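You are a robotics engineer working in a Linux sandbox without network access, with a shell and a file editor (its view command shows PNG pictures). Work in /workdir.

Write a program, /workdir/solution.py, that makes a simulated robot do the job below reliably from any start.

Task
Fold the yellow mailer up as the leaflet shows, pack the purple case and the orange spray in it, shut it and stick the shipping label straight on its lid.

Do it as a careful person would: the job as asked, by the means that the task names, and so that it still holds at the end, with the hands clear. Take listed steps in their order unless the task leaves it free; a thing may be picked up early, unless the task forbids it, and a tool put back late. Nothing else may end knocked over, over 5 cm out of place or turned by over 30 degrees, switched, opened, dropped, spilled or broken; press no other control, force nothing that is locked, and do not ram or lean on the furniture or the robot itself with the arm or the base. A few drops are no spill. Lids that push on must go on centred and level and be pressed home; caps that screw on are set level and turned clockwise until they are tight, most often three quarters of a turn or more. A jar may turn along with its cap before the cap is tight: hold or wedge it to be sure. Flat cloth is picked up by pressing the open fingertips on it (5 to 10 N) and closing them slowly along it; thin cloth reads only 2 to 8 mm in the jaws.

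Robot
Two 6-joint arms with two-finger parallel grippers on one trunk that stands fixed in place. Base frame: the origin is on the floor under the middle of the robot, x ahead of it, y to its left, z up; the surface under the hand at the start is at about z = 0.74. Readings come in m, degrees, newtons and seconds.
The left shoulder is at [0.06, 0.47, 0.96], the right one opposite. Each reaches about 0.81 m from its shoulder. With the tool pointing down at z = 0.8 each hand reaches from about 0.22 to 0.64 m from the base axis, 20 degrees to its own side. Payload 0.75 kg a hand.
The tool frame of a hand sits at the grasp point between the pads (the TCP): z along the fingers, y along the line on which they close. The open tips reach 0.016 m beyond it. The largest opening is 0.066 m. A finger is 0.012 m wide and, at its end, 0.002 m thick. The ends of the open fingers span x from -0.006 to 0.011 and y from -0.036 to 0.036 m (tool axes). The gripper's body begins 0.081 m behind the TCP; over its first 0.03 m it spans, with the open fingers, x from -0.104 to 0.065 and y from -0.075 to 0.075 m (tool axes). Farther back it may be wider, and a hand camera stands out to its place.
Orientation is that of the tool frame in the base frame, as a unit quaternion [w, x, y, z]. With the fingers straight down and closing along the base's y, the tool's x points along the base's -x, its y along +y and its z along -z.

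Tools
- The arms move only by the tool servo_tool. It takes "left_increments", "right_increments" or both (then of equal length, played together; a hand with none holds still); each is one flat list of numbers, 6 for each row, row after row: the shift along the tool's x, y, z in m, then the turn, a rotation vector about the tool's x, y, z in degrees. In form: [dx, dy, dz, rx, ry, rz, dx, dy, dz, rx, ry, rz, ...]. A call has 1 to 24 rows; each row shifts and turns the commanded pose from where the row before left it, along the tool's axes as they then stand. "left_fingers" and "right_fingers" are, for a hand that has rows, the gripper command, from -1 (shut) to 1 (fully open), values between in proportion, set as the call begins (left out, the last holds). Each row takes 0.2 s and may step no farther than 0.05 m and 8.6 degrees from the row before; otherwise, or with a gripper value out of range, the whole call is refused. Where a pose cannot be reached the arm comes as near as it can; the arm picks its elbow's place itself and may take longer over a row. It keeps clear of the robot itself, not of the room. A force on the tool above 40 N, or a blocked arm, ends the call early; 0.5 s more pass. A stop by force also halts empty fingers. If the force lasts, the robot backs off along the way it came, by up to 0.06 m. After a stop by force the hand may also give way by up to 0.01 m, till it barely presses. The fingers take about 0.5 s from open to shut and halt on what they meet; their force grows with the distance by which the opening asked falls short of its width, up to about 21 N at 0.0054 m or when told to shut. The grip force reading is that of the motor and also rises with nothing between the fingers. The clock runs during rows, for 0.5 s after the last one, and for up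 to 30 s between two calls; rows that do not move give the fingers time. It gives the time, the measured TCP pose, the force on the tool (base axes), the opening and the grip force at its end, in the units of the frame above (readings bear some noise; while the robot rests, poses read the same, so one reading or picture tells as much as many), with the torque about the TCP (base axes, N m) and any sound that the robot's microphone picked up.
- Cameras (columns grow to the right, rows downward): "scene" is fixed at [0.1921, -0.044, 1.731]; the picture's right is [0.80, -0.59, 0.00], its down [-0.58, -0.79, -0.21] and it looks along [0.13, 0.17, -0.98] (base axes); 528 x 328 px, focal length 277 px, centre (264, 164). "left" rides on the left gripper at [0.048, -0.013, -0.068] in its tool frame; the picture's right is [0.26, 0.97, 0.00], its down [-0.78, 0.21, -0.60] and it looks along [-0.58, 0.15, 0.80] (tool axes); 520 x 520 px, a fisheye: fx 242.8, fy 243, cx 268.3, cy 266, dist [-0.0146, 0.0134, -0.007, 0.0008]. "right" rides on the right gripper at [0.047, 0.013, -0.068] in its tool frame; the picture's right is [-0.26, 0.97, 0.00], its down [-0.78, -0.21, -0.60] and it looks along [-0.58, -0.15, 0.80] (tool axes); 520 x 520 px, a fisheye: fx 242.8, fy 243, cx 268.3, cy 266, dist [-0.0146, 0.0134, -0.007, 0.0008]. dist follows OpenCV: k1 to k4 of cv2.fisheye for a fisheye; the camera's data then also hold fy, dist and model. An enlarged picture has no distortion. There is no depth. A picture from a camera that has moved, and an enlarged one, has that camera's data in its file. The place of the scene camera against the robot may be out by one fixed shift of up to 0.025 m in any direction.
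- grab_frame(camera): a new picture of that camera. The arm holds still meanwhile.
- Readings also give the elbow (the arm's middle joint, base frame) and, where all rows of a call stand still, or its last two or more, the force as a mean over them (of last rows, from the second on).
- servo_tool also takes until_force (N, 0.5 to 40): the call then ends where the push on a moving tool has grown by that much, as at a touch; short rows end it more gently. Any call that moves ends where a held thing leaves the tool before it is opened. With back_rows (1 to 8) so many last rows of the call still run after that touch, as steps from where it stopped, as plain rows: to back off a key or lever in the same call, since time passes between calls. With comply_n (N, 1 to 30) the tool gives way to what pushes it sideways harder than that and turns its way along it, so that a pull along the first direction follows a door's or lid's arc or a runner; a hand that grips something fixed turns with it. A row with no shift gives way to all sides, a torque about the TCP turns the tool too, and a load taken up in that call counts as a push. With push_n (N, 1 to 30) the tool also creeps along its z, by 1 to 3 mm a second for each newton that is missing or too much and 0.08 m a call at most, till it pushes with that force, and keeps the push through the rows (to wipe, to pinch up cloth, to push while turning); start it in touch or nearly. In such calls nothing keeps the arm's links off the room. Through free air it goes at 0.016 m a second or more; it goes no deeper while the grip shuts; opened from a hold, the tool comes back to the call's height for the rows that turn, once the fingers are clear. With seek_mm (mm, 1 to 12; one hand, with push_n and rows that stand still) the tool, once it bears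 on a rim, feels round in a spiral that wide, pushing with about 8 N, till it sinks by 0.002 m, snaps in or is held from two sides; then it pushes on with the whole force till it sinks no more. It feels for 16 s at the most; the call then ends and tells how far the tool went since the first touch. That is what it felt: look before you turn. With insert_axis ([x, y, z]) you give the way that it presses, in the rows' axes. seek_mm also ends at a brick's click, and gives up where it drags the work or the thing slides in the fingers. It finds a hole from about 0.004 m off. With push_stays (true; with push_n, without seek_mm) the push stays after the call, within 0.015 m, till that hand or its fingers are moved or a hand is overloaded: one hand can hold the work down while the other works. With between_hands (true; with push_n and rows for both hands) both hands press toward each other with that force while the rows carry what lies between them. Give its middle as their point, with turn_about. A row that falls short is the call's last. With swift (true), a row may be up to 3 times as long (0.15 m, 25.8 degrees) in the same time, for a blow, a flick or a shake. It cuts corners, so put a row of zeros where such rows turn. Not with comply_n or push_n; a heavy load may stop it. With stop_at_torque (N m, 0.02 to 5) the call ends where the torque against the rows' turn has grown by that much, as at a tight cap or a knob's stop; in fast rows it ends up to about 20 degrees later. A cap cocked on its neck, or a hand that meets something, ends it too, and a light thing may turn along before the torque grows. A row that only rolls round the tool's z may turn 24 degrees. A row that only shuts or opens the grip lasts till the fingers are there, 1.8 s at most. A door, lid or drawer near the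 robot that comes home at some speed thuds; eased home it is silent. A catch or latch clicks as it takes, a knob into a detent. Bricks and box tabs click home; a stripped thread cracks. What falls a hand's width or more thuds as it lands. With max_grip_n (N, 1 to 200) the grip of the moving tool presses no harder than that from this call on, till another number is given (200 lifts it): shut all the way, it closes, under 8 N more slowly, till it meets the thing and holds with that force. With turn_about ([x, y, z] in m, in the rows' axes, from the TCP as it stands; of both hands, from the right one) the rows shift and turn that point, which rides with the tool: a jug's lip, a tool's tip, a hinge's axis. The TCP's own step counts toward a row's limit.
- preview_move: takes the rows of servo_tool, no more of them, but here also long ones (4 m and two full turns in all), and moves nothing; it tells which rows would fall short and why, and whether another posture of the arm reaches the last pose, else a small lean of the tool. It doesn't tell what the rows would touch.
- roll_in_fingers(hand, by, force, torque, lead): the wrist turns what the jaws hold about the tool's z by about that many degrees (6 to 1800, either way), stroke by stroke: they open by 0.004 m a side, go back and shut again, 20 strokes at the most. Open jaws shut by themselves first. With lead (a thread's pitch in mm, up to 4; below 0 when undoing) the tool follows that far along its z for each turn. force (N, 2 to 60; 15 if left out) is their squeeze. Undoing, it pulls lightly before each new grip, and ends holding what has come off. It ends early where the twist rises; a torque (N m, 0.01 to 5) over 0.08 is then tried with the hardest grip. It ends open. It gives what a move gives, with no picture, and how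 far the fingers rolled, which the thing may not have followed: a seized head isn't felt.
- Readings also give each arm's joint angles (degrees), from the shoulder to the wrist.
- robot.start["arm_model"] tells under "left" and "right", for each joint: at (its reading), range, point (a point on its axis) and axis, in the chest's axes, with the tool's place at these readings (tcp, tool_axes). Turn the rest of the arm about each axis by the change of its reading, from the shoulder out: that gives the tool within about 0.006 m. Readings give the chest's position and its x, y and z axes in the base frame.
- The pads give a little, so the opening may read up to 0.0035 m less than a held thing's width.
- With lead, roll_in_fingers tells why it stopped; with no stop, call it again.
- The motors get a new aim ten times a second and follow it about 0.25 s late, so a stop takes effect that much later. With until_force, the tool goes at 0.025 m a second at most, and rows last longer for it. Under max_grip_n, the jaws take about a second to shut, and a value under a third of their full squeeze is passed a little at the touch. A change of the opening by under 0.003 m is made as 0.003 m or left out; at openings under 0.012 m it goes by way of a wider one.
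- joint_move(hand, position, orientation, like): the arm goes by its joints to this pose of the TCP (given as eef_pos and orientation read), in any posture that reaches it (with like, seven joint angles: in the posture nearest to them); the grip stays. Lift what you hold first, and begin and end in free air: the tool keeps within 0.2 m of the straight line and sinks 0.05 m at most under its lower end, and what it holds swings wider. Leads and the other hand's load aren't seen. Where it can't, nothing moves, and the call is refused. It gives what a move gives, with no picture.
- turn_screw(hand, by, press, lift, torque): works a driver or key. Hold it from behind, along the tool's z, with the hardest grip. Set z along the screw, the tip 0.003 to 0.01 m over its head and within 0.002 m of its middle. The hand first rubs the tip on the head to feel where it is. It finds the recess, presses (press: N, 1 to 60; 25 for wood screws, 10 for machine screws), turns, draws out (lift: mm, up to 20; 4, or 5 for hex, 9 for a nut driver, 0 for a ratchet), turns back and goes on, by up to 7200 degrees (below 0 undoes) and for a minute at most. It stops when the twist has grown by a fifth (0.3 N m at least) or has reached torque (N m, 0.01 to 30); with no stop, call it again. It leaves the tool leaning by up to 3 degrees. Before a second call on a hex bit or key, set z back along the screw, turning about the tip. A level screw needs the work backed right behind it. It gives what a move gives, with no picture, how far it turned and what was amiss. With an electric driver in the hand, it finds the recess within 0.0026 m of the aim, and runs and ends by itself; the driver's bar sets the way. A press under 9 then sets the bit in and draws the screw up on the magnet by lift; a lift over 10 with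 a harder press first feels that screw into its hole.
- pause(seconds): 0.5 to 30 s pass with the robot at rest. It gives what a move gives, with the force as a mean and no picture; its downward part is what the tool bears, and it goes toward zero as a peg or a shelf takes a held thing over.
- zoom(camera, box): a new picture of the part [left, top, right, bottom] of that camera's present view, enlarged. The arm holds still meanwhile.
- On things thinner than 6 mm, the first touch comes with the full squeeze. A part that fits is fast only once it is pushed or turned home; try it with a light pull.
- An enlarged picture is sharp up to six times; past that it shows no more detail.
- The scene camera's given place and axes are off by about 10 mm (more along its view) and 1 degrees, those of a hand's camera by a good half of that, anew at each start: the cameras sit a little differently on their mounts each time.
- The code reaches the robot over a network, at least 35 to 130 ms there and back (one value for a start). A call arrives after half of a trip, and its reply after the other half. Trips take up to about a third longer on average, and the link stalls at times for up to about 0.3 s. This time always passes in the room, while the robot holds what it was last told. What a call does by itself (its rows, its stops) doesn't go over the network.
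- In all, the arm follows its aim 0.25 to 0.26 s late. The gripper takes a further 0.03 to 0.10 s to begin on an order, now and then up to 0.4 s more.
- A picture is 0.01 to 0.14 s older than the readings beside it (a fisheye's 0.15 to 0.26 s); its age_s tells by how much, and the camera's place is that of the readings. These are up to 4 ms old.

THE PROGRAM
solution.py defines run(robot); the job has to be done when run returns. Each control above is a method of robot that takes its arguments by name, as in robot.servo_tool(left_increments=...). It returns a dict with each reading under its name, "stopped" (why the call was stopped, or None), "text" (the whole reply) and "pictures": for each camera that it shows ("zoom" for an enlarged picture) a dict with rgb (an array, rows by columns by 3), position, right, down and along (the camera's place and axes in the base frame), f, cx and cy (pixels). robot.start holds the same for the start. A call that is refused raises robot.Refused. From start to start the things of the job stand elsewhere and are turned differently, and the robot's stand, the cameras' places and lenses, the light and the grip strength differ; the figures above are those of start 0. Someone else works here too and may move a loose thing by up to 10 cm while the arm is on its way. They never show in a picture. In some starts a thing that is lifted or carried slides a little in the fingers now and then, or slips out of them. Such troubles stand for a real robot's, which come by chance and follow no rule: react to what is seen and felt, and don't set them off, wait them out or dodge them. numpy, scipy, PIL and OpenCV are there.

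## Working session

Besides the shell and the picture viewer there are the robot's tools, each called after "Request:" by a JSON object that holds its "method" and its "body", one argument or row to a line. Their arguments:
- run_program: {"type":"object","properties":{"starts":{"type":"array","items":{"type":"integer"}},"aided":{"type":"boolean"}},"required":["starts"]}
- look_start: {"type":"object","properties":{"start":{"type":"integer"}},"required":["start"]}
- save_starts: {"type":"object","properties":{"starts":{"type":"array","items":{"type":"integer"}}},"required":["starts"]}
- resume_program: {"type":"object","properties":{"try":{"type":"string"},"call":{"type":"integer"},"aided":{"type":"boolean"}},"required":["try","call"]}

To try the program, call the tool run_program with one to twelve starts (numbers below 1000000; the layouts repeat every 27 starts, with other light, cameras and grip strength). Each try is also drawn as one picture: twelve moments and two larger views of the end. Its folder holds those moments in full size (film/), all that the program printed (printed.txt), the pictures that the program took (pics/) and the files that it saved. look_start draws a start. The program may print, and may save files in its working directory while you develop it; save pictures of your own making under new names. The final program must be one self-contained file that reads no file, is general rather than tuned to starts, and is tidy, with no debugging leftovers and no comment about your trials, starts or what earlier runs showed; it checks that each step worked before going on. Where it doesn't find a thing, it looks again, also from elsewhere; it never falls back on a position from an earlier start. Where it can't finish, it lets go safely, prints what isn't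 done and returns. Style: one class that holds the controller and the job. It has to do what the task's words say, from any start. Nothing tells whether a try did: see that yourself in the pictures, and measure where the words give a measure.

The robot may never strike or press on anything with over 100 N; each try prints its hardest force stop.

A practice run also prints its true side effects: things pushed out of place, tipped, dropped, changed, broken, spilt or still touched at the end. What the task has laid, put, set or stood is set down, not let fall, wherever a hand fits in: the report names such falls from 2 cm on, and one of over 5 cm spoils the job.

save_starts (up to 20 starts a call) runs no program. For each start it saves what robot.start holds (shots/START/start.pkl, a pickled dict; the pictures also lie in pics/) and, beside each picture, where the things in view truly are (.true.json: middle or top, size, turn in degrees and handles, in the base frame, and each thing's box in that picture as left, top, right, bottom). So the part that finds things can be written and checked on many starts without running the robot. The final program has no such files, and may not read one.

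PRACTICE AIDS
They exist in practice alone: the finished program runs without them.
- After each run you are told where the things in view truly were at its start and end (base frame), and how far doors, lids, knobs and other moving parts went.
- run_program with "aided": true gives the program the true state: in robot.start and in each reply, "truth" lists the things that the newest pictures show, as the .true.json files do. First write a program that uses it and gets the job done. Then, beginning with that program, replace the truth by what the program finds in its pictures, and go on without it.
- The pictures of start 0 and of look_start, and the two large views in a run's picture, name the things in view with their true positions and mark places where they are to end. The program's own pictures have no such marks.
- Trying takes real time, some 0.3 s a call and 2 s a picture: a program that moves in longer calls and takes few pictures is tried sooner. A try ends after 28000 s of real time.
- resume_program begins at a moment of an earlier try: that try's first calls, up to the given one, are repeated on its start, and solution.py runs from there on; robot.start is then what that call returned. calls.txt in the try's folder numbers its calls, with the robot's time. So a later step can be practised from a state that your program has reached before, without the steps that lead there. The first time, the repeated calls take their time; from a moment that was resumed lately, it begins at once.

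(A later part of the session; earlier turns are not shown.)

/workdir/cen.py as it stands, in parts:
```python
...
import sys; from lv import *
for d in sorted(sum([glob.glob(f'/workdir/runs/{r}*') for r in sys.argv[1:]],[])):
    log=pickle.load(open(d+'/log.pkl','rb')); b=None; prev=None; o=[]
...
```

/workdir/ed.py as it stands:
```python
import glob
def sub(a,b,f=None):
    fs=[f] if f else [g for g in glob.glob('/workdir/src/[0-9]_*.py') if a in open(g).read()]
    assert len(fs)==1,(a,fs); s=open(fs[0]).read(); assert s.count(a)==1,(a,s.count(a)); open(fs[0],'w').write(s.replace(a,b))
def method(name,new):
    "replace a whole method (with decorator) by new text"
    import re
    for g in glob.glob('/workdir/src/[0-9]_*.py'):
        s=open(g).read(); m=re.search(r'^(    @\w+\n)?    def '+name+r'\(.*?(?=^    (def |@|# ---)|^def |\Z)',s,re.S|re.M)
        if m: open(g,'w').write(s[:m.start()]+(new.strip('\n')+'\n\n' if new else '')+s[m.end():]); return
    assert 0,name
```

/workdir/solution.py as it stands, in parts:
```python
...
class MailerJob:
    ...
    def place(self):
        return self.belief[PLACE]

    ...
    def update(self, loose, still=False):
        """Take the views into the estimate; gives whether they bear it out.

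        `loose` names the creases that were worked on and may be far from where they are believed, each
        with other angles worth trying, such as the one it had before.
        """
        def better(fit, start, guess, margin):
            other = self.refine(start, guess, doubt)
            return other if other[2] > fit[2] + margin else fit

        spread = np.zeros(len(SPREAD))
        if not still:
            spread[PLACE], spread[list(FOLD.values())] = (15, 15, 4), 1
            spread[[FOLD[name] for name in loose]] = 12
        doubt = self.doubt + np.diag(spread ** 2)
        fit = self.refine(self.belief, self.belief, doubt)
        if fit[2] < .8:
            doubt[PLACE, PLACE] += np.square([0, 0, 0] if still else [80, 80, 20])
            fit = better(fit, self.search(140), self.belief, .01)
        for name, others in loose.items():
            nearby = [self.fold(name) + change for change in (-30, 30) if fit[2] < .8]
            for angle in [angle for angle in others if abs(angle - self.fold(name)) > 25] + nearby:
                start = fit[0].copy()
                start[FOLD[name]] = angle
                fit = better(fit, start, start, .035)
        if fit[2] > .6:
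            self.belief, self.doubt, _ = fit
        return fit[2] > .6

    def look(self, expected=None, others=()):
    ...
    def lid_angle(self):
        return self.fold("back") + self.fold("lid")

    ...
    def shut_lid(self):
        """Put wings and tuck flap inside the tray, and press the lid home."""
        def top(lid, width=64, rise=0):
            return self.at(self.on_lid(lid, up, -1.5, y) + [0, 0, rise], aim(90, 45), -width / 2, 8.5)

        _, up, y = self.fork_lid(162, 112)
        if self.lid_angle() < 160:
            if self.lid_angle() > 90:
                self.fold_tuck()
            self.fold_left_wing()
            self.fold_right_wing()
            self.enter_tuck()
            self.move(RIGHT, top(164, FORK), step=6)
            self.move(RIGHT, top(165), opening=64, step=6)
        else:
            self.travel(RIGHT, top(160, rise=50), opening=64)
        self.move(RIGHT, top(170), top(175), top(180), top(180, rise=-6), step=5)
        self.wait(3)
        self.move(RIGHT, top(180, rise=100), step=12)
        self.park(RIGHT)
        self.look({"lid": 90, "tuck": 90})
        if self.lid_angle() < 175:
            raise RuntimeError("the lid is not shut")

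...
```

```bash
cd /workdir && cat > e5.py <<'E'
from ed import *
sub('''        if fit[2] > .6:
            self.belief, self.doubt, _ = fit
        return fit[2] > .6
''','''        as_expected = not still and np.linalg.norm(fit[0][:2] - self.place[:2]) < 12
        borne_out = fit[2] > (.52 if as_expected else .6)
        if borne_out:
            self.belief, self.doubt, _ = fit
        return borne_out
''')
sub('self.lid_angle() < 175','self.lid_angle() < 170')
E
python3 e5.py; python3 dry2.py 0 25; cat src/[0-9]_*.py > solution.py; awk 'length>120' solution.py; rm -rf src_089; cp -r src src_095
```

```text
crease_walls r.mount/platform=3@10[0]
raise_front r.body/feeder=-4@16[0] l.cam/r mount=2@6[25 0]
fold_left_ears l.mount/Lw=3@6[0 25] l.mount/lid=3@6[0 25] l.f/F=0@6[25 0] l.f/Lw=4@15[0 25] l.body/Lw=7@15[0 25]
close_left_side l.clamp=-71@4[0 25] r.cam/feeder=1@35[0 25]
fold_right_ears r.cam/feeder=8@3[0 25]
close_right_side r.clamp=-77@3[0 25] l.rail/r rail=-2@21[25 0]
shut_lid r.rail/feeder=2@4[25]
stick_label r.f/feeder=5@8[25 0] l.f/r f=5@16[0 25]
```

Request:
{"method": "run_program", "body": {
  "starts": [2170,2185,2183,2184,2182,2162],
  "aided": false
}}

```text
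start 2170: the program ran to its end; ended at 963 s after 532 calls; force stops 0; side effects: none; picture: runs/095_start2170/film.png
truly, at the start (base frame, m): yellow mailer middle [0.35, 0.126, 0.749], turned -90.0 degrees; purple case middle [0.416, 0.429, 0.759], turned 64.0 degrees; yellow mailer inside top [0.354, 0.126, 0.751], turned -90.0 degrees; orange spray middle [0.572, 0.485, 0.765], turned 80.0 degrees; shipping label middle [0.46, -0.186, 0.823], turned -90.0 degrees; yellow mailer right outer wall middle [0.35, 0.006, 0.749], turned to 0.0 degrees (shut 90.0, open 0.0); yellow mailer right wall top middle [0.35, -0.029, 0.749], turned to -0.0 degrees (shut 90.0, open 0.0); yellow mailer right inner wall middle [0.35, -0.063, 0.749], turned to -0.0 degrees (shut 90.0, open 0.0); yellow mailer right back ear middle [0.439, 0.015, 0.749], turned to 0.0 degrees (shut 90.0, open 0.0); yellow mailer right front ear middle [0.261, 0.015, 0.749], turned to -0.0 degrees (shut 90.0, open 0.0); yellow mailer back wall middle [0.441, 0.126, 0.749], turned to -0.0 degrees (shut 90.0, open 0.0); yellow mailer front wall middle [0.26, 0.126, 0.749], turned to 0.0 degrees (shut 90.0, open 0.0); packing board middle [0.442, 0.126, 0.744], turned -90.0 degrees; yellow mailer left inner wall middle [0.35, 0.315, 0.749], turned to -0.0 degrees (shut 90.0, open 0.0); yellow mailer right lid wing middle [0.53, 0.026, 0.749], turned to 0.0 degrees (shut 90.0, open 0.0); yellow mailer left wall top middle [0.35, 0.281, 0.749], turned to -0.0 degrees (shut 90.0, open 0.0)
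truly, at the end (base frame, m): yellow mailer inside top [0.404, 0.084, 0.751], turned -91.0 degrees; shipping label middle [0.4, 0.065, 0.812], turned -92.0 degrees; yellow mailer right wall top middle [0.399, -0.001, 0.813], turned to 83.5 degrees (shut 90.0, open 0.0); yellow mailer left wall top middle [0.401, 0.169, 0.813], turned to 83.1 degrees (shut 90.0, open 0.0); yellow mailer right outer wall middle [0.399, -0.005, 0.781], turned to 89.6 degrees (shut 90.0, open 0.0); yellow mailer right lid wing middle [0.4, 0.008, 0.787], turned to 94.0 degrees (shut 90.0, open 0.0); yellow mailer right inner wall middle [0.399, 0.002, 0.782], turned to 95.8 degrees (shut 90.0, open 0.0); yellow mailer left outer wall middle [0.401, 0.172, 0.781], turned to 89.6 degrees (shut 90.0, open 0.0); yellow mailer left inner wall middle [0.401, 0.165, 0.782], turned to 96.2 degrees (shut 90.0, open 0.0); yellow mailer left lid wing middle [0.402, 0.159, 0.787], turned to 94.7 degrees (shut 90.0, open 0.0); yellow mailer lid middle [0.401, 0.084, 0.81], turned to 91.5 degrees (shut 90.0, open 0.0); yellow mailer front wall middle [0.341, 0.085, 0.781], turned to 89.5 degrees (shut 90.0, open 0.0); yellow mailer tuck flap middle [0.344, 0.085, 0.78], turned to 88.1 degrees (shut 90.0, open 0.0); packing board middle [0.444, 0.126, 0.744], turned -90.0 degrees; yellow mailer back wall middle [0.459, 0.083, 0.781], turned to 90.8 degrees (shut 90.0, open 0.0); label feeder middle [0.505, -0.186, 0.785], turned -90.0 degrees
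truly, parts that move: yellow mailer right outer wall turns from 90 (shut) to 0 (open) degrees: 0 at the start, -0.1 to 90.5 on the way, 89.6 at the end; yellow mailer right wall top turns from 90 (shut) to 0 (open) degrees: -0 at the start, -0 to 99.8 on the way, 83.5 at the end; yellow mailer right inner wall turns from 90 (shut) to 0 (open) degrees: -0 at the start, -0 to 112.1 on the way, 95.8 at the end; yellow mailer right back ear turns from 90 (shut) to 0 (open) degrees: 0 at the start, -22 to 141.1 on the way, 89.5 at the end; yellow mailer right front ear turns from 90 (shut) to 0 (open) degrees: -0 at the start, -64.5 to 142.5 on the way, 89.5 at the end; yellow mailer back wall turns from 90 (shut) to 0 (open) degrees: -0 at the start, -0 to 145.7 on the way, 90.8 at the end; yellow mailer front wall turns from 90 (shut) to 0 (open) degrees: 0 at the start, 0 to 158.4 on the way, 89.5 at the end; yellow mailer left inner wall turns from 90 (shut) to 0 (open) degrees: -0 at the start, -0 to 115.5 on the way, 96.2 at the end
The mailer is folded, packed, shut and labelled.

start 2185: the program ran to its end; ended at 983 s after 530 calls; force stops 0; side effects: none; picture: runs/095_start2185/film.png
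truly, at the start (base frame, m): yellow mailer middle [0.35, 0.126, 0.749], turned -90.0 degrees; purple case middle [0.366, 0.393, 0.759], turned -88.0 degrees; yellow mailer inside top [0.354, 0.126, 0.751], turned -90.0 degrees; orange spray middle [0.589, 0.398, 0.765], turned -96.0 degrees; shipping label middle [0.46, -0.186, 0.823], turned -90.0 degrees; yellow mailer right wall top middle [0.35, -0.029, 0.749], turned to -0.0 degrees (shut 90.0, open 0.0); yellow mailer right inner wall middle [0.35, -0.063, 0.749], turned to -0.0 degrees (shut 90.0, open 0.0); yellow mailer right outer wall middle [0.35, 0.006, 0.749], turned to 0.0 degrees (shut 90.0, open 0.0); yellow mailer right back ear middle [0.439, 0.015, 0.749], turned to 0.0 degrees (shut 90.0, open 0.0); yellow mailer right front ear middle [0.261, 0.015, 0.749], turned to -0.0 degrees (shut 90.0, open 0.0); yellow mailer left inner wall middle [0.35, 0.315, 0.749], turned to -0.0 degrees (shut 90.0, open 0.0); yellow mailer left wall top middle [0.35, 0.281, 0.749], turned to -0.0 degrees (shut 90.0, open 0.0); yellow mailer left outer wall middle [0.35, 0.246, 0.749], turned to 0.0 degrees (shut 90.0, open 0.0); yellow mailer left back ear middle [0.439, 0.237, 0.749], turned to 0.0 degrees (shut 90.0, open 0.0); label feeder middle [0.503, -0.186, 0.785], turned -90.0 degrees; yellow mailer back wall middle [0.441, 0.126, 0.749], turned to -0.0 degrees (shut 90.0, open 0.0)
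truly, at the end (base frame, m): yellow mailer inside top [0.392, 0.097, 0.751], turned -90.0 degrees; shipping label middle [0.389, 0.077, 0.812], turned -91.0 degrees; yellow mailer right wall top middle [0.388, 0.011, 0.813], turned to 84.0 degrees (shut 90.0, open 0.0); yellow mailer left wall top middle [0.389, 0.182, 0.813], turned to 88.7 degrees (shut 90.0, open 0.0); yellow mailer right lid wing middle [0.389, 0.02, 0.787], turned to 91.1 degrees (shut 90.0, open 0.0); yellow mailer right outer wall middle [0.388, 0.008, 0.781], turned to 89.6 degrees (shut 90.0, open 0.0); yellow mailer right inner wall middle [0.388, 0.015, 0.782], turned to 95.3 degrees (shut 90.0, open 0.0); yellow mailer left outer wall middle [0.389, 0.185, 0.781], turned to 89.6 degrees (shut 90.0, open 0.0); yellow mailer left lid wing middle [0.39, 0.172, 0.787], turned to 94.1 degrees (shut 90.0, open 0.0); yellow mailer left inner wall middle [0.389, 0.178, 0.782], turned to 90.7 degrees (shut 90.0, open 0.0); yellow mailer lid middle [0.389, 0.097, 0.81], turned to 91.5 degrees (shut 90.0, open 0.0); yellow mailer front wall middle [0.329, 0.097, 0.781], turned to 89.5 degrees (shut 90.0, open 0.0); yellow mailer tuck flap middle [0.332, 0.097, 0.78], turned to 88.1 degrees (shut 90.0, open 0.0); yellow mailer back wall middle [0.447, 0.096, 0.781], turned to 90.8 degrees (shut 90.0, open 0.0); packing board middle [0.443, 0.126, 0.744], turned -90.0 degrees; label feeder middle [0.504, -0.186, 0.785], turned -90.0 degrees
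truly, parts that move: yellow mailer right wall top turns from 90 (shut) to 0 (open) degrees: -0 at the start, -0 to 99.7 on the way, 84 at the end; yellow mailer right inner wall turns from 90 (shut) to 0 (open) degrees: -0 at the start, -0 to 107.6 on the way, 95.3 at the end; yellow mailer right outer wall turns from 90 (shut) to 0 (open) degrees: 0 at the start, -0.1 to 90.4 on the way, 89.6 at the end; yellow mailer right back ear turns from 90 (shut) to 0 (open) degrees: 0 at the start, -23.6 to 143 on the way, 89.5 at the end; yellow mailer right front ear turns from 90 (shut) to 0 (open) degrees: -0 at the start, -65.8 to 142.5 on the way, 89.5 at the end; yellow mailer left inner wall turns from 90 (shut) to 0 (open) degrees: -0 at the start, -0 to 111.3 on the way, 90.7 at the end; yellow mailer left wall top turns from 90 (shut) to 0 (open) degrees: -0 at the start, -0 to 99.6 on the way, 88.7 at the end; yellow mailer left outer wall turns from 90 (shut) to 0 (open) degrees: 0 at the start, -0.1 to 90.4 on the way, 89.6 at the end
The mailer is folded, packed, shut and labelled.

start 2183: the program ran to its end; ended at 1025 s after 546 calls; force stops 0; side effects: none; picture: runs/095_start2183/film.png
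truly, at the start (base frame, m): yellow mailer middle [0.249, 0.081, 0.749], turned -90.0 degrees; purple case middle [0.438, 0.458, 0.759], turned 78.0 degrees; yellow mailer inside top [0.253, 0.081, 0.751], turned -90.0 degrees; orange spray middle [0.488, 0.353, 0.765], turned -96.0 degrees; shipping label middle [0.359, -0.231, 0.823], turned -90.0 degrees; yellow mailer right back ear middle [0.338, -0.031, 0.749], turned to 0.0 degrees (shut 90.0, open 0.0); yellow mailer right lid wing middle [0.429, -0.02, 0.749], turned to 0.0 degrees (shut 90.0, open 0.0); yellow mailer back wall middle [0.34, 0.081, 0.749], turned to -0.0 degrees (shut 90.0, open 0.0); packing board middle [0.341, 0.081, 0.744], turned -90.0 degrees; yellow mailer right outer wall middle [0.249, -0.039, 0.749], turned to 0.0 degrees (shut 90.0, open 0.0); yellow mailer lid middle [0.429, 0.081, 0.749], turned to 0.0 degrees (shut 90.0, open 0.0); yellow mailer right wall top middle [0.249, -0.074, 0.749], turned to -0.0 degrees (shut 90.0, open 0.0); yellow mailer right inner wall middle [0.249, -0.109, 0.749], turned to -0.0 degrees (shut 90.0, open 0.0); yellow mailer tuck flap middle [0.514, 0.08, 0.749], turned to 0.0 degrees (shut 90.0, open 0.0); yellow mailer right front ear middle [0.16, -0.03, 0.749], turned to -0.0 degrees (shut 90.0, open 0.0); yellow mailer left back ear middle [0.338, 0.192, 0.749], turned to 0.0 degrees (shut 90.0, open 0.0)
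truly, at the end (base frame, m): yellow mailer inside top [0.397, 0.097, 0.751], turned -89.0 degrees; shipping label middle [0.394, 0.075, 0.812], turned -88.0 degrees; yellow mailer right wall top middle [0.395, 0.011, 0.813], turned to 83.9 degrees (shut 90.0, open 0.0); yellow mailer left wall top middle [0.391, 0.182, 0.812], turned to 94.0 degrees (shut 90.0, open 0.0); yellow mailer right outer wall middle [0.395, 0.008, 0.781], turned to 89.6 degrees (shut 90.0, open 0.0); yellow mailer right lid wing middle [0.395, 0.02, 0.787], turned to 91.4 degrees (shut 90.0, open 0.0); yellow mailer right inner wall middle [0.395, 0.015, 0.782], turned to 95.4 degrees (shut 90.0, open 0.0); yellow mailer left outer wall middle [0.391, 0.185, 0.781], turned to 89.6 degrees (shut 90.0, open 0.0); yellow mailer left lid wing middle [0.392, 0.171, 0.787], turned to 95.3 degrees (shut 90.0, open 0.0); yellow mailer left inner wall middle [0.391, 0.178, 0.781], turned to 85.4 degrees (shut 90.0, open 0.0); yellow mailer lid middle [0.393, 0.097, 0.81], turned to 91.5 degrees (shut 90.0, open 0.0); yellow mailer front wall middle [0.333, 0.095, 0.781], turned to 89.5 degrees (shut 90.0, open 0.0); yellow mailer tuck flap middle [0.337, 0.095, 0.78], turned to 88.1 degrees (shut 90.0, open 0.0); label feeder middle [0.403, -0.232, 0.785], turned -90.0 degrees; packing board middle [0.342, 0.08, 0.744], turned -90.0 degrees; yellow mailer back wall middle [0.451, 0.098, 0.781], turned to 90.8 degrees (shut 90.0, open 0.0)
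truly, parts that move: yellow mailer right back ear turns from 90 (shut) to 0 (open) degrees: 0 at the start, -25.1 to 147 on the way, 89.5 at the end; yellow mailer right lid wing turns from 90 (shut) to 0 (open) degrees: 0 at the start, -2.7 to 154.6 on the way, 91.4 at the end; yellow mailer back wall turns from 90 (shut) to 0 (open) degrees: -0 at the start, -0 to 146.7 on the way, 90.8 at the end; yellow mailer right outer wall turns from 90 (shut) to 0 (open) degrees: 0 at the start, -0.1 to 90.5 on the way, 89.6 at the end; yellow mailer lid turns from 90 (shut) to 0 (open) degrees: 0 at the start, -54 to 91.5 on the way, 91.5 at the end; yellow mailer right wall top turns from 90 (shut) to 0 (open) degrees: -0 at the start, -0 to 99.7 on the way, 83.9 at the end; yellow mailer right inner wall turns from 90 (shut) to 0 (open) degrees: -0 at the start, -0 to 110.7 on the way, 95.4 at the end; yellow mailer tuck flap turns from 90 (shut) to 0 (open) degrees: 0 at the start, -4.3 to 115.2 on the way, 88.1 at the end
The mailer is folded, packed, shut and labelled.

start 2184: the program ran to its end; ended at 984 s after 535 calls; force stops 0; side effects: none; picture: runs/095_start2184/film.png
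truly, at the start (base frame, m): yellow mailer middle [0.25, 0.126, 0.749], turned -90.0 degrees; purple case middle [0.359, 0.489, 0.759], turned 33.0 degrees; yellow mailer inside top [0.254, 0.126, 0.751], turned -90.0 degrees; orange spray middle [0.489, 0.398, 0.765], turned -96.0 degrees; shipping label middle [0.36, -0.186, 0.823], turned -90.0 degrees; yellow mailer right outer wall middle [0.25, 0.006, 0.749], turned to 0.0 degrees (shut 90.0, open 0.0); yellow mailer right back ear middle [0.339, 0.015, 0.749], turned to 0.0 degrees (shut 90.0, open 0.0); yellow mailer right wall top middle [0.25, -0.029, 0.749], turned to -0.0 degrees (shut 90.0, open 0.0); yellow mailer back wall middle [0.341, 0.126, 0.749], turned to -0.0 degrees (shut 90.0, open 0.0); packing board middle [0.342, 0.126, 0.744], turned -90.0 degrees; yellow mailer right inner wall middle [0.25, -0.063, 0.749], turned to -0.0 degrees (shut 90.0, open 0.0); yellow mailer right front ear middle [0.161, 0.015, 0.749], turned to -0.0 degrees (shut 90.0, open 0.0); yellow mailer right lid wing middle [0.43, 0.026, 0.749], turned to 0.0 degrees (shut 90.0, open 0.0); yellow mailer front wall middle [0.16, 0.126, 0.749], turned to 0.0 degrees (shut 90.0, open 0.0); yellow mailer lid middle [0.429, 0.126, 0.749], turned to 0.0 degrees (shut 90.0, open 0.0); yellow mailer left back ear middle [0.339, 0.237, 0.749], turned to 0.0 degrees (shut 90.0, open 0.0)
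truly, at the end (base frame, m): yellow mailer middle [0.395, 0.087, 0.749], turned -89.0 degrees; yellow mailer inside top [0.399, 0.087, 0.751], turned -89.0 degrees; shipping label middle [0.397, 0.066, 0.812], turned -89.0 degrees; yellow mailer right wall top middle [0.397, 0.002, 0.813], turned to 81.3 degrees (shut 90.0, open 0.0); yellow mailer left wall top middle [0.393, 0.172, 0.813], turned to 88.2 degrees (shut 90.0, open 0.0); yellow mailer right outer wall middle [0.397, -0.001, 0.781], turned to 89.6 degrees (shut 90.0, open 0.0); yellow mailer right lid wing middle [0.398, 0.012, 0.787], turned to 95.7 degrees (shut 90.0, open 0.0); yellow mailer right inner wall middle [0.397, 0.006, 0.783], turned to 97.9 degrees (shut 90.0, open 0.0); yellow mailer left outer wall middle [0.393, 0.176, 0.781], turned to 89.6 degrees (shut 90.0, open 0.0); yellow mailer left lid wing middle [0.395, 0.162, 0.787], turned to 94.5 degrees (shut 90.0, open 0.0); yellow mailer left inner wall middle [0.393, 0.168, 0.782], turned to 91.1 degrees (shut 90.0, open 0.0); label feeder middle [0.404, -0.186, 0.785], turned -90.0 degrees; yellow mailer lid middle [0.396, 0.087, 0.81], turned to 91.5 degrees (shut 90.0, open 0.0); yellow mailer front wall middle [0.336, 0.086, 0.781], turned to 89.4 degrees (shut 90.0, open 0.0); yellow mailer tuck flap middle [0.339, 0.086, 0.78], turned to 88.1 degrees (shut 90.0, open 0.0); packing board middle [0.343, 0.126, 0.744], turned -90.0 degrees
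truly, parts that move: yellow mailer right outer wall turns from 90 (shut) to 0 (open) degrees: 0 at the start, -0.1 to 90.5 on the way, 89.6 at the end; yellow mailer right back ear turns from 90 (shut) to 0 (open) degrees: 0 at the start, -24.4 to 145.3 on the way, 89.5 at the end; yellow mailer right wall top turns from 90 (shut) to 0 (open) degrees: -0 at the start, -0 to 99.7 on the way, 81.3 at the end; yellow mailer back wall turns from 90 (shut) to 0 (open) degrees: -0 at the start, -0 to 146.5 on the way, 90.8 at the end; yellow mailer right inner wall turns from 90 (shut) to 0 (open) degrees: -0 at the start, -0 to 109.9 on the way, 97.9 at the end; yellow mailer right front ear turns from 90 (shut) to 0 (open) degrees: -0 at the start, -66.3 to 140.2 on the way, 89.5 at the end; yellow mailer right lid wing turns from 90 (shut) to 0 (open) degrees: 0 at the start, -1.5 to 161.3 on the way, 95.7 at the end; yellow mailer front wall turns from 90 (shut) to 0 (open) degrees: 0 at the start, 0 to 158.9 on the way, 89.4 at the end
The mailer is folded, packed, shut and labelled.

start 2182: the program ran to its end; ended at 992 s after 535 calls; force stops 0; side effects: none; picture: runs/095_start2182/film.png
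truly, at the start (base frame, m): yellow mailer middle [0.297, 0.086, 0.749], turned -90.0 degrees; purple case middle [0.444, 0.285, 0.759], turned 88.0 degrees; yellow mailer inside top [0.301, 0.086, 0.751], turned -90.0 degrees; orange spray middle [0.519, 0.436, 0.765], turned 104.0 degrees; shipping label middle [0.406, -0.226, 0.823], turned -90.0 degrees; yellow mailer right back ear middle [0.386, -0.025, 0.749], turned to 0.0 degrees (shut 90.0, open 0.0); yellow mailer right outer wall middle [0.296, -0.034, 0.749], turned to 0.0 degrees (shut 90.0, open 0.0); yellow mailer right wall top middle [0.296, -0.068, 0.749], turned to -0.0 degrees (shut 90.0, open 0.0); yellow mailer right inner wall middle [0.296, -0.103, 0.749], turned to -0.0 degrees (shut 90.0, open 0.0); yellow mailer back wall middle [0.387, 0.086, 0.749], turned to -0.0 degrees (shut 90.0, open 0.0); packing board middle [0.389, 0.086, 0.744], turned -90.0 degrees; yellow mailer right lid wing middle [0.477, -0.014, 0.749], turned to 0.0 degrees (shut 90.0, open 0.0); yellow mailer right front ear middle [0.207, -0.024, 0.749], turned to -0.0 degrees (shut 90.0, open 0.0); yellow mailer lid middle [0.476, 0.086, 0.749], turned to 0.0 degrees (shut 90.0, open 0.0); yellow mailer front wall middle [0.207, 0.087, 0.749], turned to 0.0 degrees (shut 90.0, open 0.0); yellow mailer left inner wall middle [0.297, 0.276, 0.749], turned to -0.0 degrees (shut 90.0, open 0.0)
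truly, at the end (base frame, m): yellow mailer inside top [0.392, 0.092, 0.751], turned -88.0 degrees; shipping label middle [0.391, 0.071, 0.812], turned -87.0 degrees; yellow mailer right wall top middle [0.392, 0.007, 0.813], turned to 82.0 degrees (shut 90.0, open 0.0); yellow mailer left wall top middle [0.385, 0.177, 0.813], turned to 88.2 degrees (shut 90.0, open 0.0); yellow mailer right lid wing middle [0.393, 0.016, 0.787], turned to 91.0 degrees (shut 90.0, open 0.0); yellow mailer right outer wall middle [0.392, 0.004, 0.781], turned to 89.6 degrees (shut 90.0, open 0.0); yellow mailer right inner wall middle [0.392, 0.011, 0.782], turned to 97.2 degrees (shut 90.0, open 0.0); yellow mailer left outer wall middle [0.384, 0.181, 0.781], turned to 89.6 degrees (shut 90.0, open 0.0); yellow mailer left lid wing middle [0.386, 0.167, 0.787], turned to 95.2 degrees (shut 90.0, open 0.0); yellow mailer left inner wall middle [0.385, 0.173, 0.782], turned to 91.2 degrees (shut 90.0, open 0.0); yellow mailer lid middle [0.389, 0.092, 0.81], turned to 91.5 degrees (shut 90.0, open 0.0); yellow mailer front wall middle [0.329, 0.09, 0.781], turned to 89.4 degrees (shut 90.0, open 0.0); yellow mailer tuck flap middle [0.332, 0.09, 0.78], turned to 88.1 degrees (shut 90.0, open 0.0); label feeder middle [0.45, -0.226, 0.785], turned -90.0 degrees; yellow mailer back wall middle [0.447, 0.095, 0.781], turned to 90.8 degrees (shut 90.0, open 0.0); packing board middle [0.39, 0.086, 0.744], turned -90.0 degrees
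truly, parts that move: yellow mailer right back ear turns from 90 (shut) to 0 (open) degrees: 0 at the start, -23.8 to 147.3 on the way, 89.5 at the end; yellow mailer right outer wall turns from 90 (shut) to 0 (open) degrees: 0 at the start, -0.1 to 90.5 on the way, 89.6 at the end; yellow mailer right wall top turns from 90 (shut) to 0 (open) degrees: -0 at the start, -0 to 99.7 on the way, 82 at the end; yellow mailer right inner wall turns from 90 (shut) to 0 (open) degrees: -0 at the start, -0.1 to 108.7 on the way, 97.2 at the end; yellow mailer back wall turns from 90 (shut) to 0 (open) degrees: -0 at the start, -0 to 146.3 on the way, 90.8 at the end; yellow mailer right lid wing turns from 90 (shut) to 0 (open) degrees: 0 at the start, -2.1 to 159.4 on the way, 91 at the end; yellow mailer right front ear turns from 90 (shut) to 0 (open) degrees: -0 at the start, -70.6 to 140.8 on the way, 89.5 at the end; yellow mailer lid turns from 90 (shut) to 0 (open) degrees: 0 at the start, -54.4 to 91.5 on the way, 91.5 at the end
The mailer is folded, packed, shut and labelled.

start 2162: the program ran to its end; ended at 973 s after 533 calls; force stops 0; side effects: none; picture: runs/095_start2162/film.png
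truly, at the start (base frame, m): yellow mailer middle [0.3, 0.076, 0.749], turned -90.0 degrees; purple case middle [0.307, 0.372, 0.759], turned -17.0 degrees; yellow mailer inside top [0.304, 0.076, 0.751], turned -90.0 degrees; orange spray middle [0.541, 0.451, 0.765], turned -10.0 degrees; shipping label middle [0.41, -0.236, 0.823], turned -90.0 degrees; yellow mailer right outer wall middle [0.3, -0.044, 0.749], turned to 0.0 degrees (shut 90.0, open 0.0); yellow mailer right wall top middle [0.3, -0.079, 0.749], turned to -0.0 degrees (shut 90.0, open 0.0); yellow mailer right front ear middle [0.211, -0.035, 0.749], turned to -0.0 degrees (shut 90.0, open 0.0); yellow mailer right inner wall middle [0.3, -0.113, 0.749], turned to -0.0 degrees (shut 90.0, open 0.0); yellow mailer right back ear middle [0.389, -0.035, 0.749], turned to 0.0 degrees (shut 90.0, open 0.0); yellow mailer front wall middle [0.21, 0.076, 0.749], turned to 0.0 degrees (shut 90.0, open 0.0); yellow mailer back wall middle [0.391, 0.076, 0.749], turned to -0.0 degrees (shut 90.0, open 0.0); packing board middle [0.392, 0.076, 0.744], turned -90.0 degrees; yellow mailer right lid wing middle [0.48, -0.024, 0.749], turned to 0.0 degrees (shut 90.0, open 0.0); yellow mailer left outer wall middle [0.3, 0.196, 0.749], turned to 0.0 degrees (shut 90.0, open 0.0); yellow mailer left front ear middle [0.211, 0.187, 0.749], turned to -0.0 degrees (shut 90.0, open 0.0)
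truly, at the end (base frame, m): yellow mailer inside top [0.393, 0.08, 0.751], turned -91.0 degrees; shipping label middle [0.39, 0.06, 0.812], turned -90.0 degrees; yellow mailer right wall top middle [0.388, -0.005, 0.813], turned to 88.0 degrees (shut 90.0, open 0.0); yellow mailer left wall top middle [0.389, 0.166, 0.813], turned to 87.7 degrees (shut 90.0, open 0.0); yellow mailer right outer wall middle [0.388, -0.008, 0.781], turned to 89.6 degrees (shut 90.0, open 0.0); yellow mailer right lid wing middle [0.389, 0.005, 0.787], turned to 93.9 degrees (shut 90.0, open 0.0); yellow mailer right inner wall middle [0.388, -0.001, 0.782], turned to 91.3 degrees (shut 90.0, open 0.0); yellow mailer left outer wall middle [0.389, 0.169, 0.781], turned to 89.6 degrees (shut 90.0, open 0.0); yellow mailer left lid wing middle [0.39, 0.156, 0.787], turned to 94.5 degrees (shut 90.0, open 0.0); yellow mailer left inner wall middle [0.389, 0.162, 0.782], turned to 91.7 degrees (shut 90.0, open 0.0); yellow mailer left front ear middle [0.356, 0.166, 0.78], turned to 89.5 degrees (shut 90.0, open 0.0); yellow mailer lid middle [0.389, 0.08, 0.81], turned to 91.5 degrees (shut 90.0, open 0.0); yellow mailer front wall middle [0.329, 0.081, 0.781], turned to 89.4 degrees (shut 90.0, open 0.0); yellow mailer tuck flap middle [0.332, 0.081, 0.78], turned to 88.1 degrees (shut 90.0, open 0.0); yellow mailer back wall middle [0.447, 0.08, 0.781], turned to 90.8 degrees (shut 90.0, open 0.0); label feeder middle [0.454, -0.236, 0.785], turned -90.0 degrees
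truly, parts that move: yellow mailer right outer wall turns from 90 (shut) to 0 (open) degrees: 0 at the start, -0.1 to 90.5 on the way, 89.6 at the end; yellow mailer right wall top turns from 90 (shut) to 0 (open) degrees: -0 at the start, -0 to 99.6 on the way, 88 at the end; yellow mailer right front ear turns from 90 (shut) to 0 (open) degrees: -0 at the start, -69 to 141.1 on the way, 89.5 at the end; yellow mailer right inner wall turns from 90 (shut) to 0 (open) degrees: -0 at the start, -0 to 108.8 on the way, 91.3 at the end; yellow mailer right back ear turns from 90 (shut) to 0 (open) degrees: 0 at the start, -23.5 to 147 on the way, 89.5 at the end; yellow mailer front wall turns from 90 (shut) to 0 (open) degrees: 0 at the start, 0 to 159.8 on the way, 89.4 at the end; yellow mailer back wall turns from 90 (shut) to 0 (open) degrees: -0 at the start, -0 to 146.2 on the way, 90.8 at the end; yellow mailer right lid wing turns from 90 (shut) to 0 (open) degrees: 0 at the start, -4.7 to 158.1 on the way, 93.9 at the end
The mailer is folded, packed, shut and labelled.
```

View /workdir/runs/095_start2182/film.png

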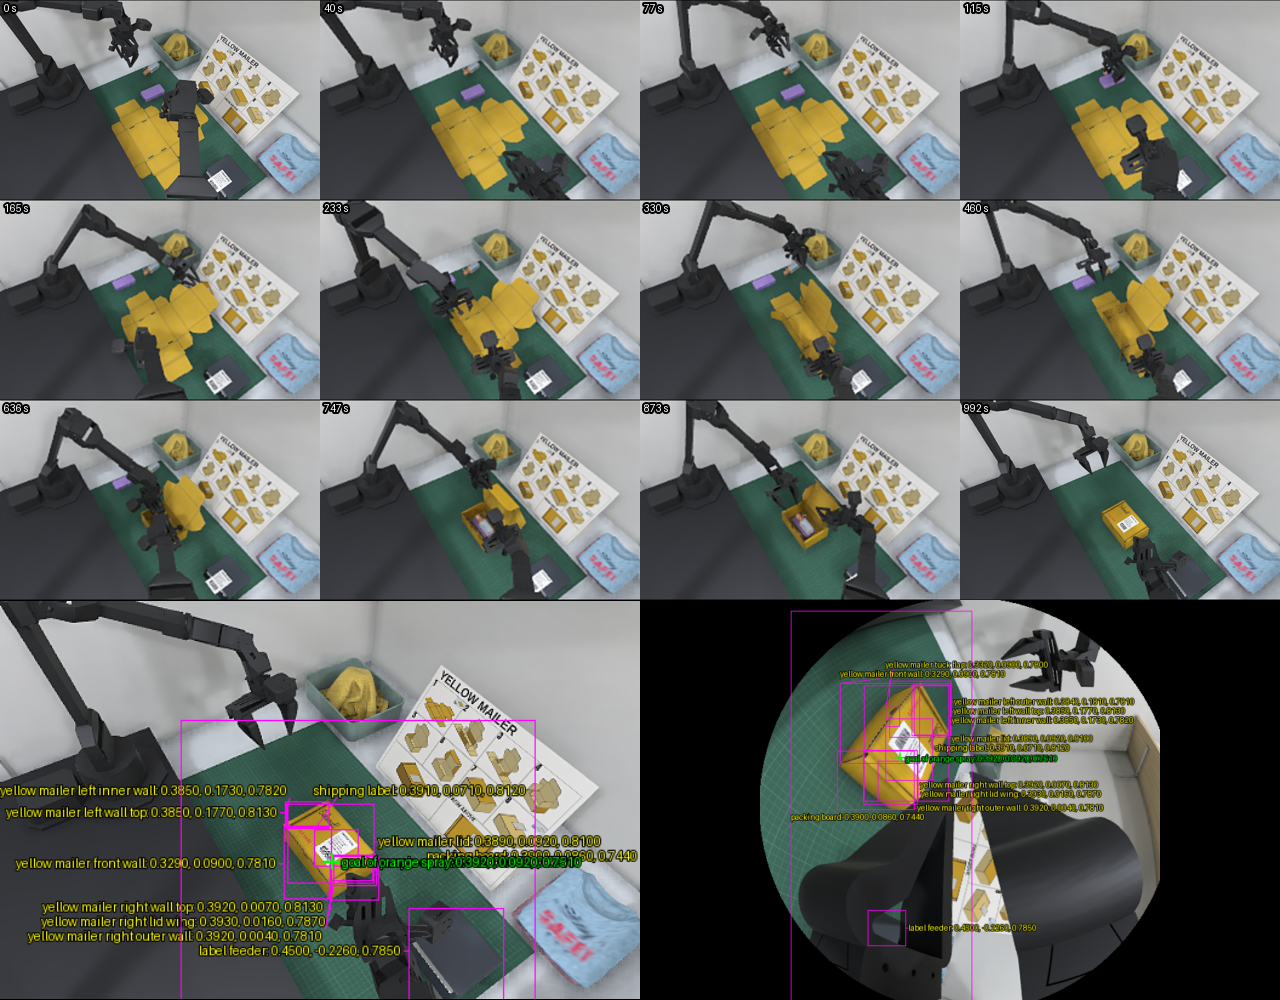

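```bash
cd /workdir && cat > mont.py <<'E'
"mont.py RUN...: for each try, the packed tray before the lid is shut and the last view of the label"
import sys,glob,cv2,numpy as np
rows=[]
for d in sorted(sum((glob.glob(f'/workdir/runs/{r}*') for r in sys.argv[1:]),[])):
    Z=sorted(glob.glob(d+'/pics/*_zoom.png')); L=sorted(glob.glob(d+'/pics/*_left.png'))
    def fit(f,crop=None):
        im=cv2.imread(f); im=im[crop] if crop else im; return cv2.resize(im,(200,170),interpolation=cv2.INTER_AREA)
    a=fit(Z[-4]) if len(Z)>3 else fit(Z[0]); cv2.putText(a,d.split('start')[1],(3,16),0,.55,(255,255,255),2)
    rows.append(np.vstack([a,fit(L[-1],(slice(90,400),slice(90,440)))]))
while len(rows)%6: rows.append(0*rows[0])
cv2.imwrite('/workdir/mont.png',np.vstack([np.hstack(rows[i:i+6]) for i in range(0,len(rows),6)]))
E
python3 mont.py 095
```

```text
(no output)
```

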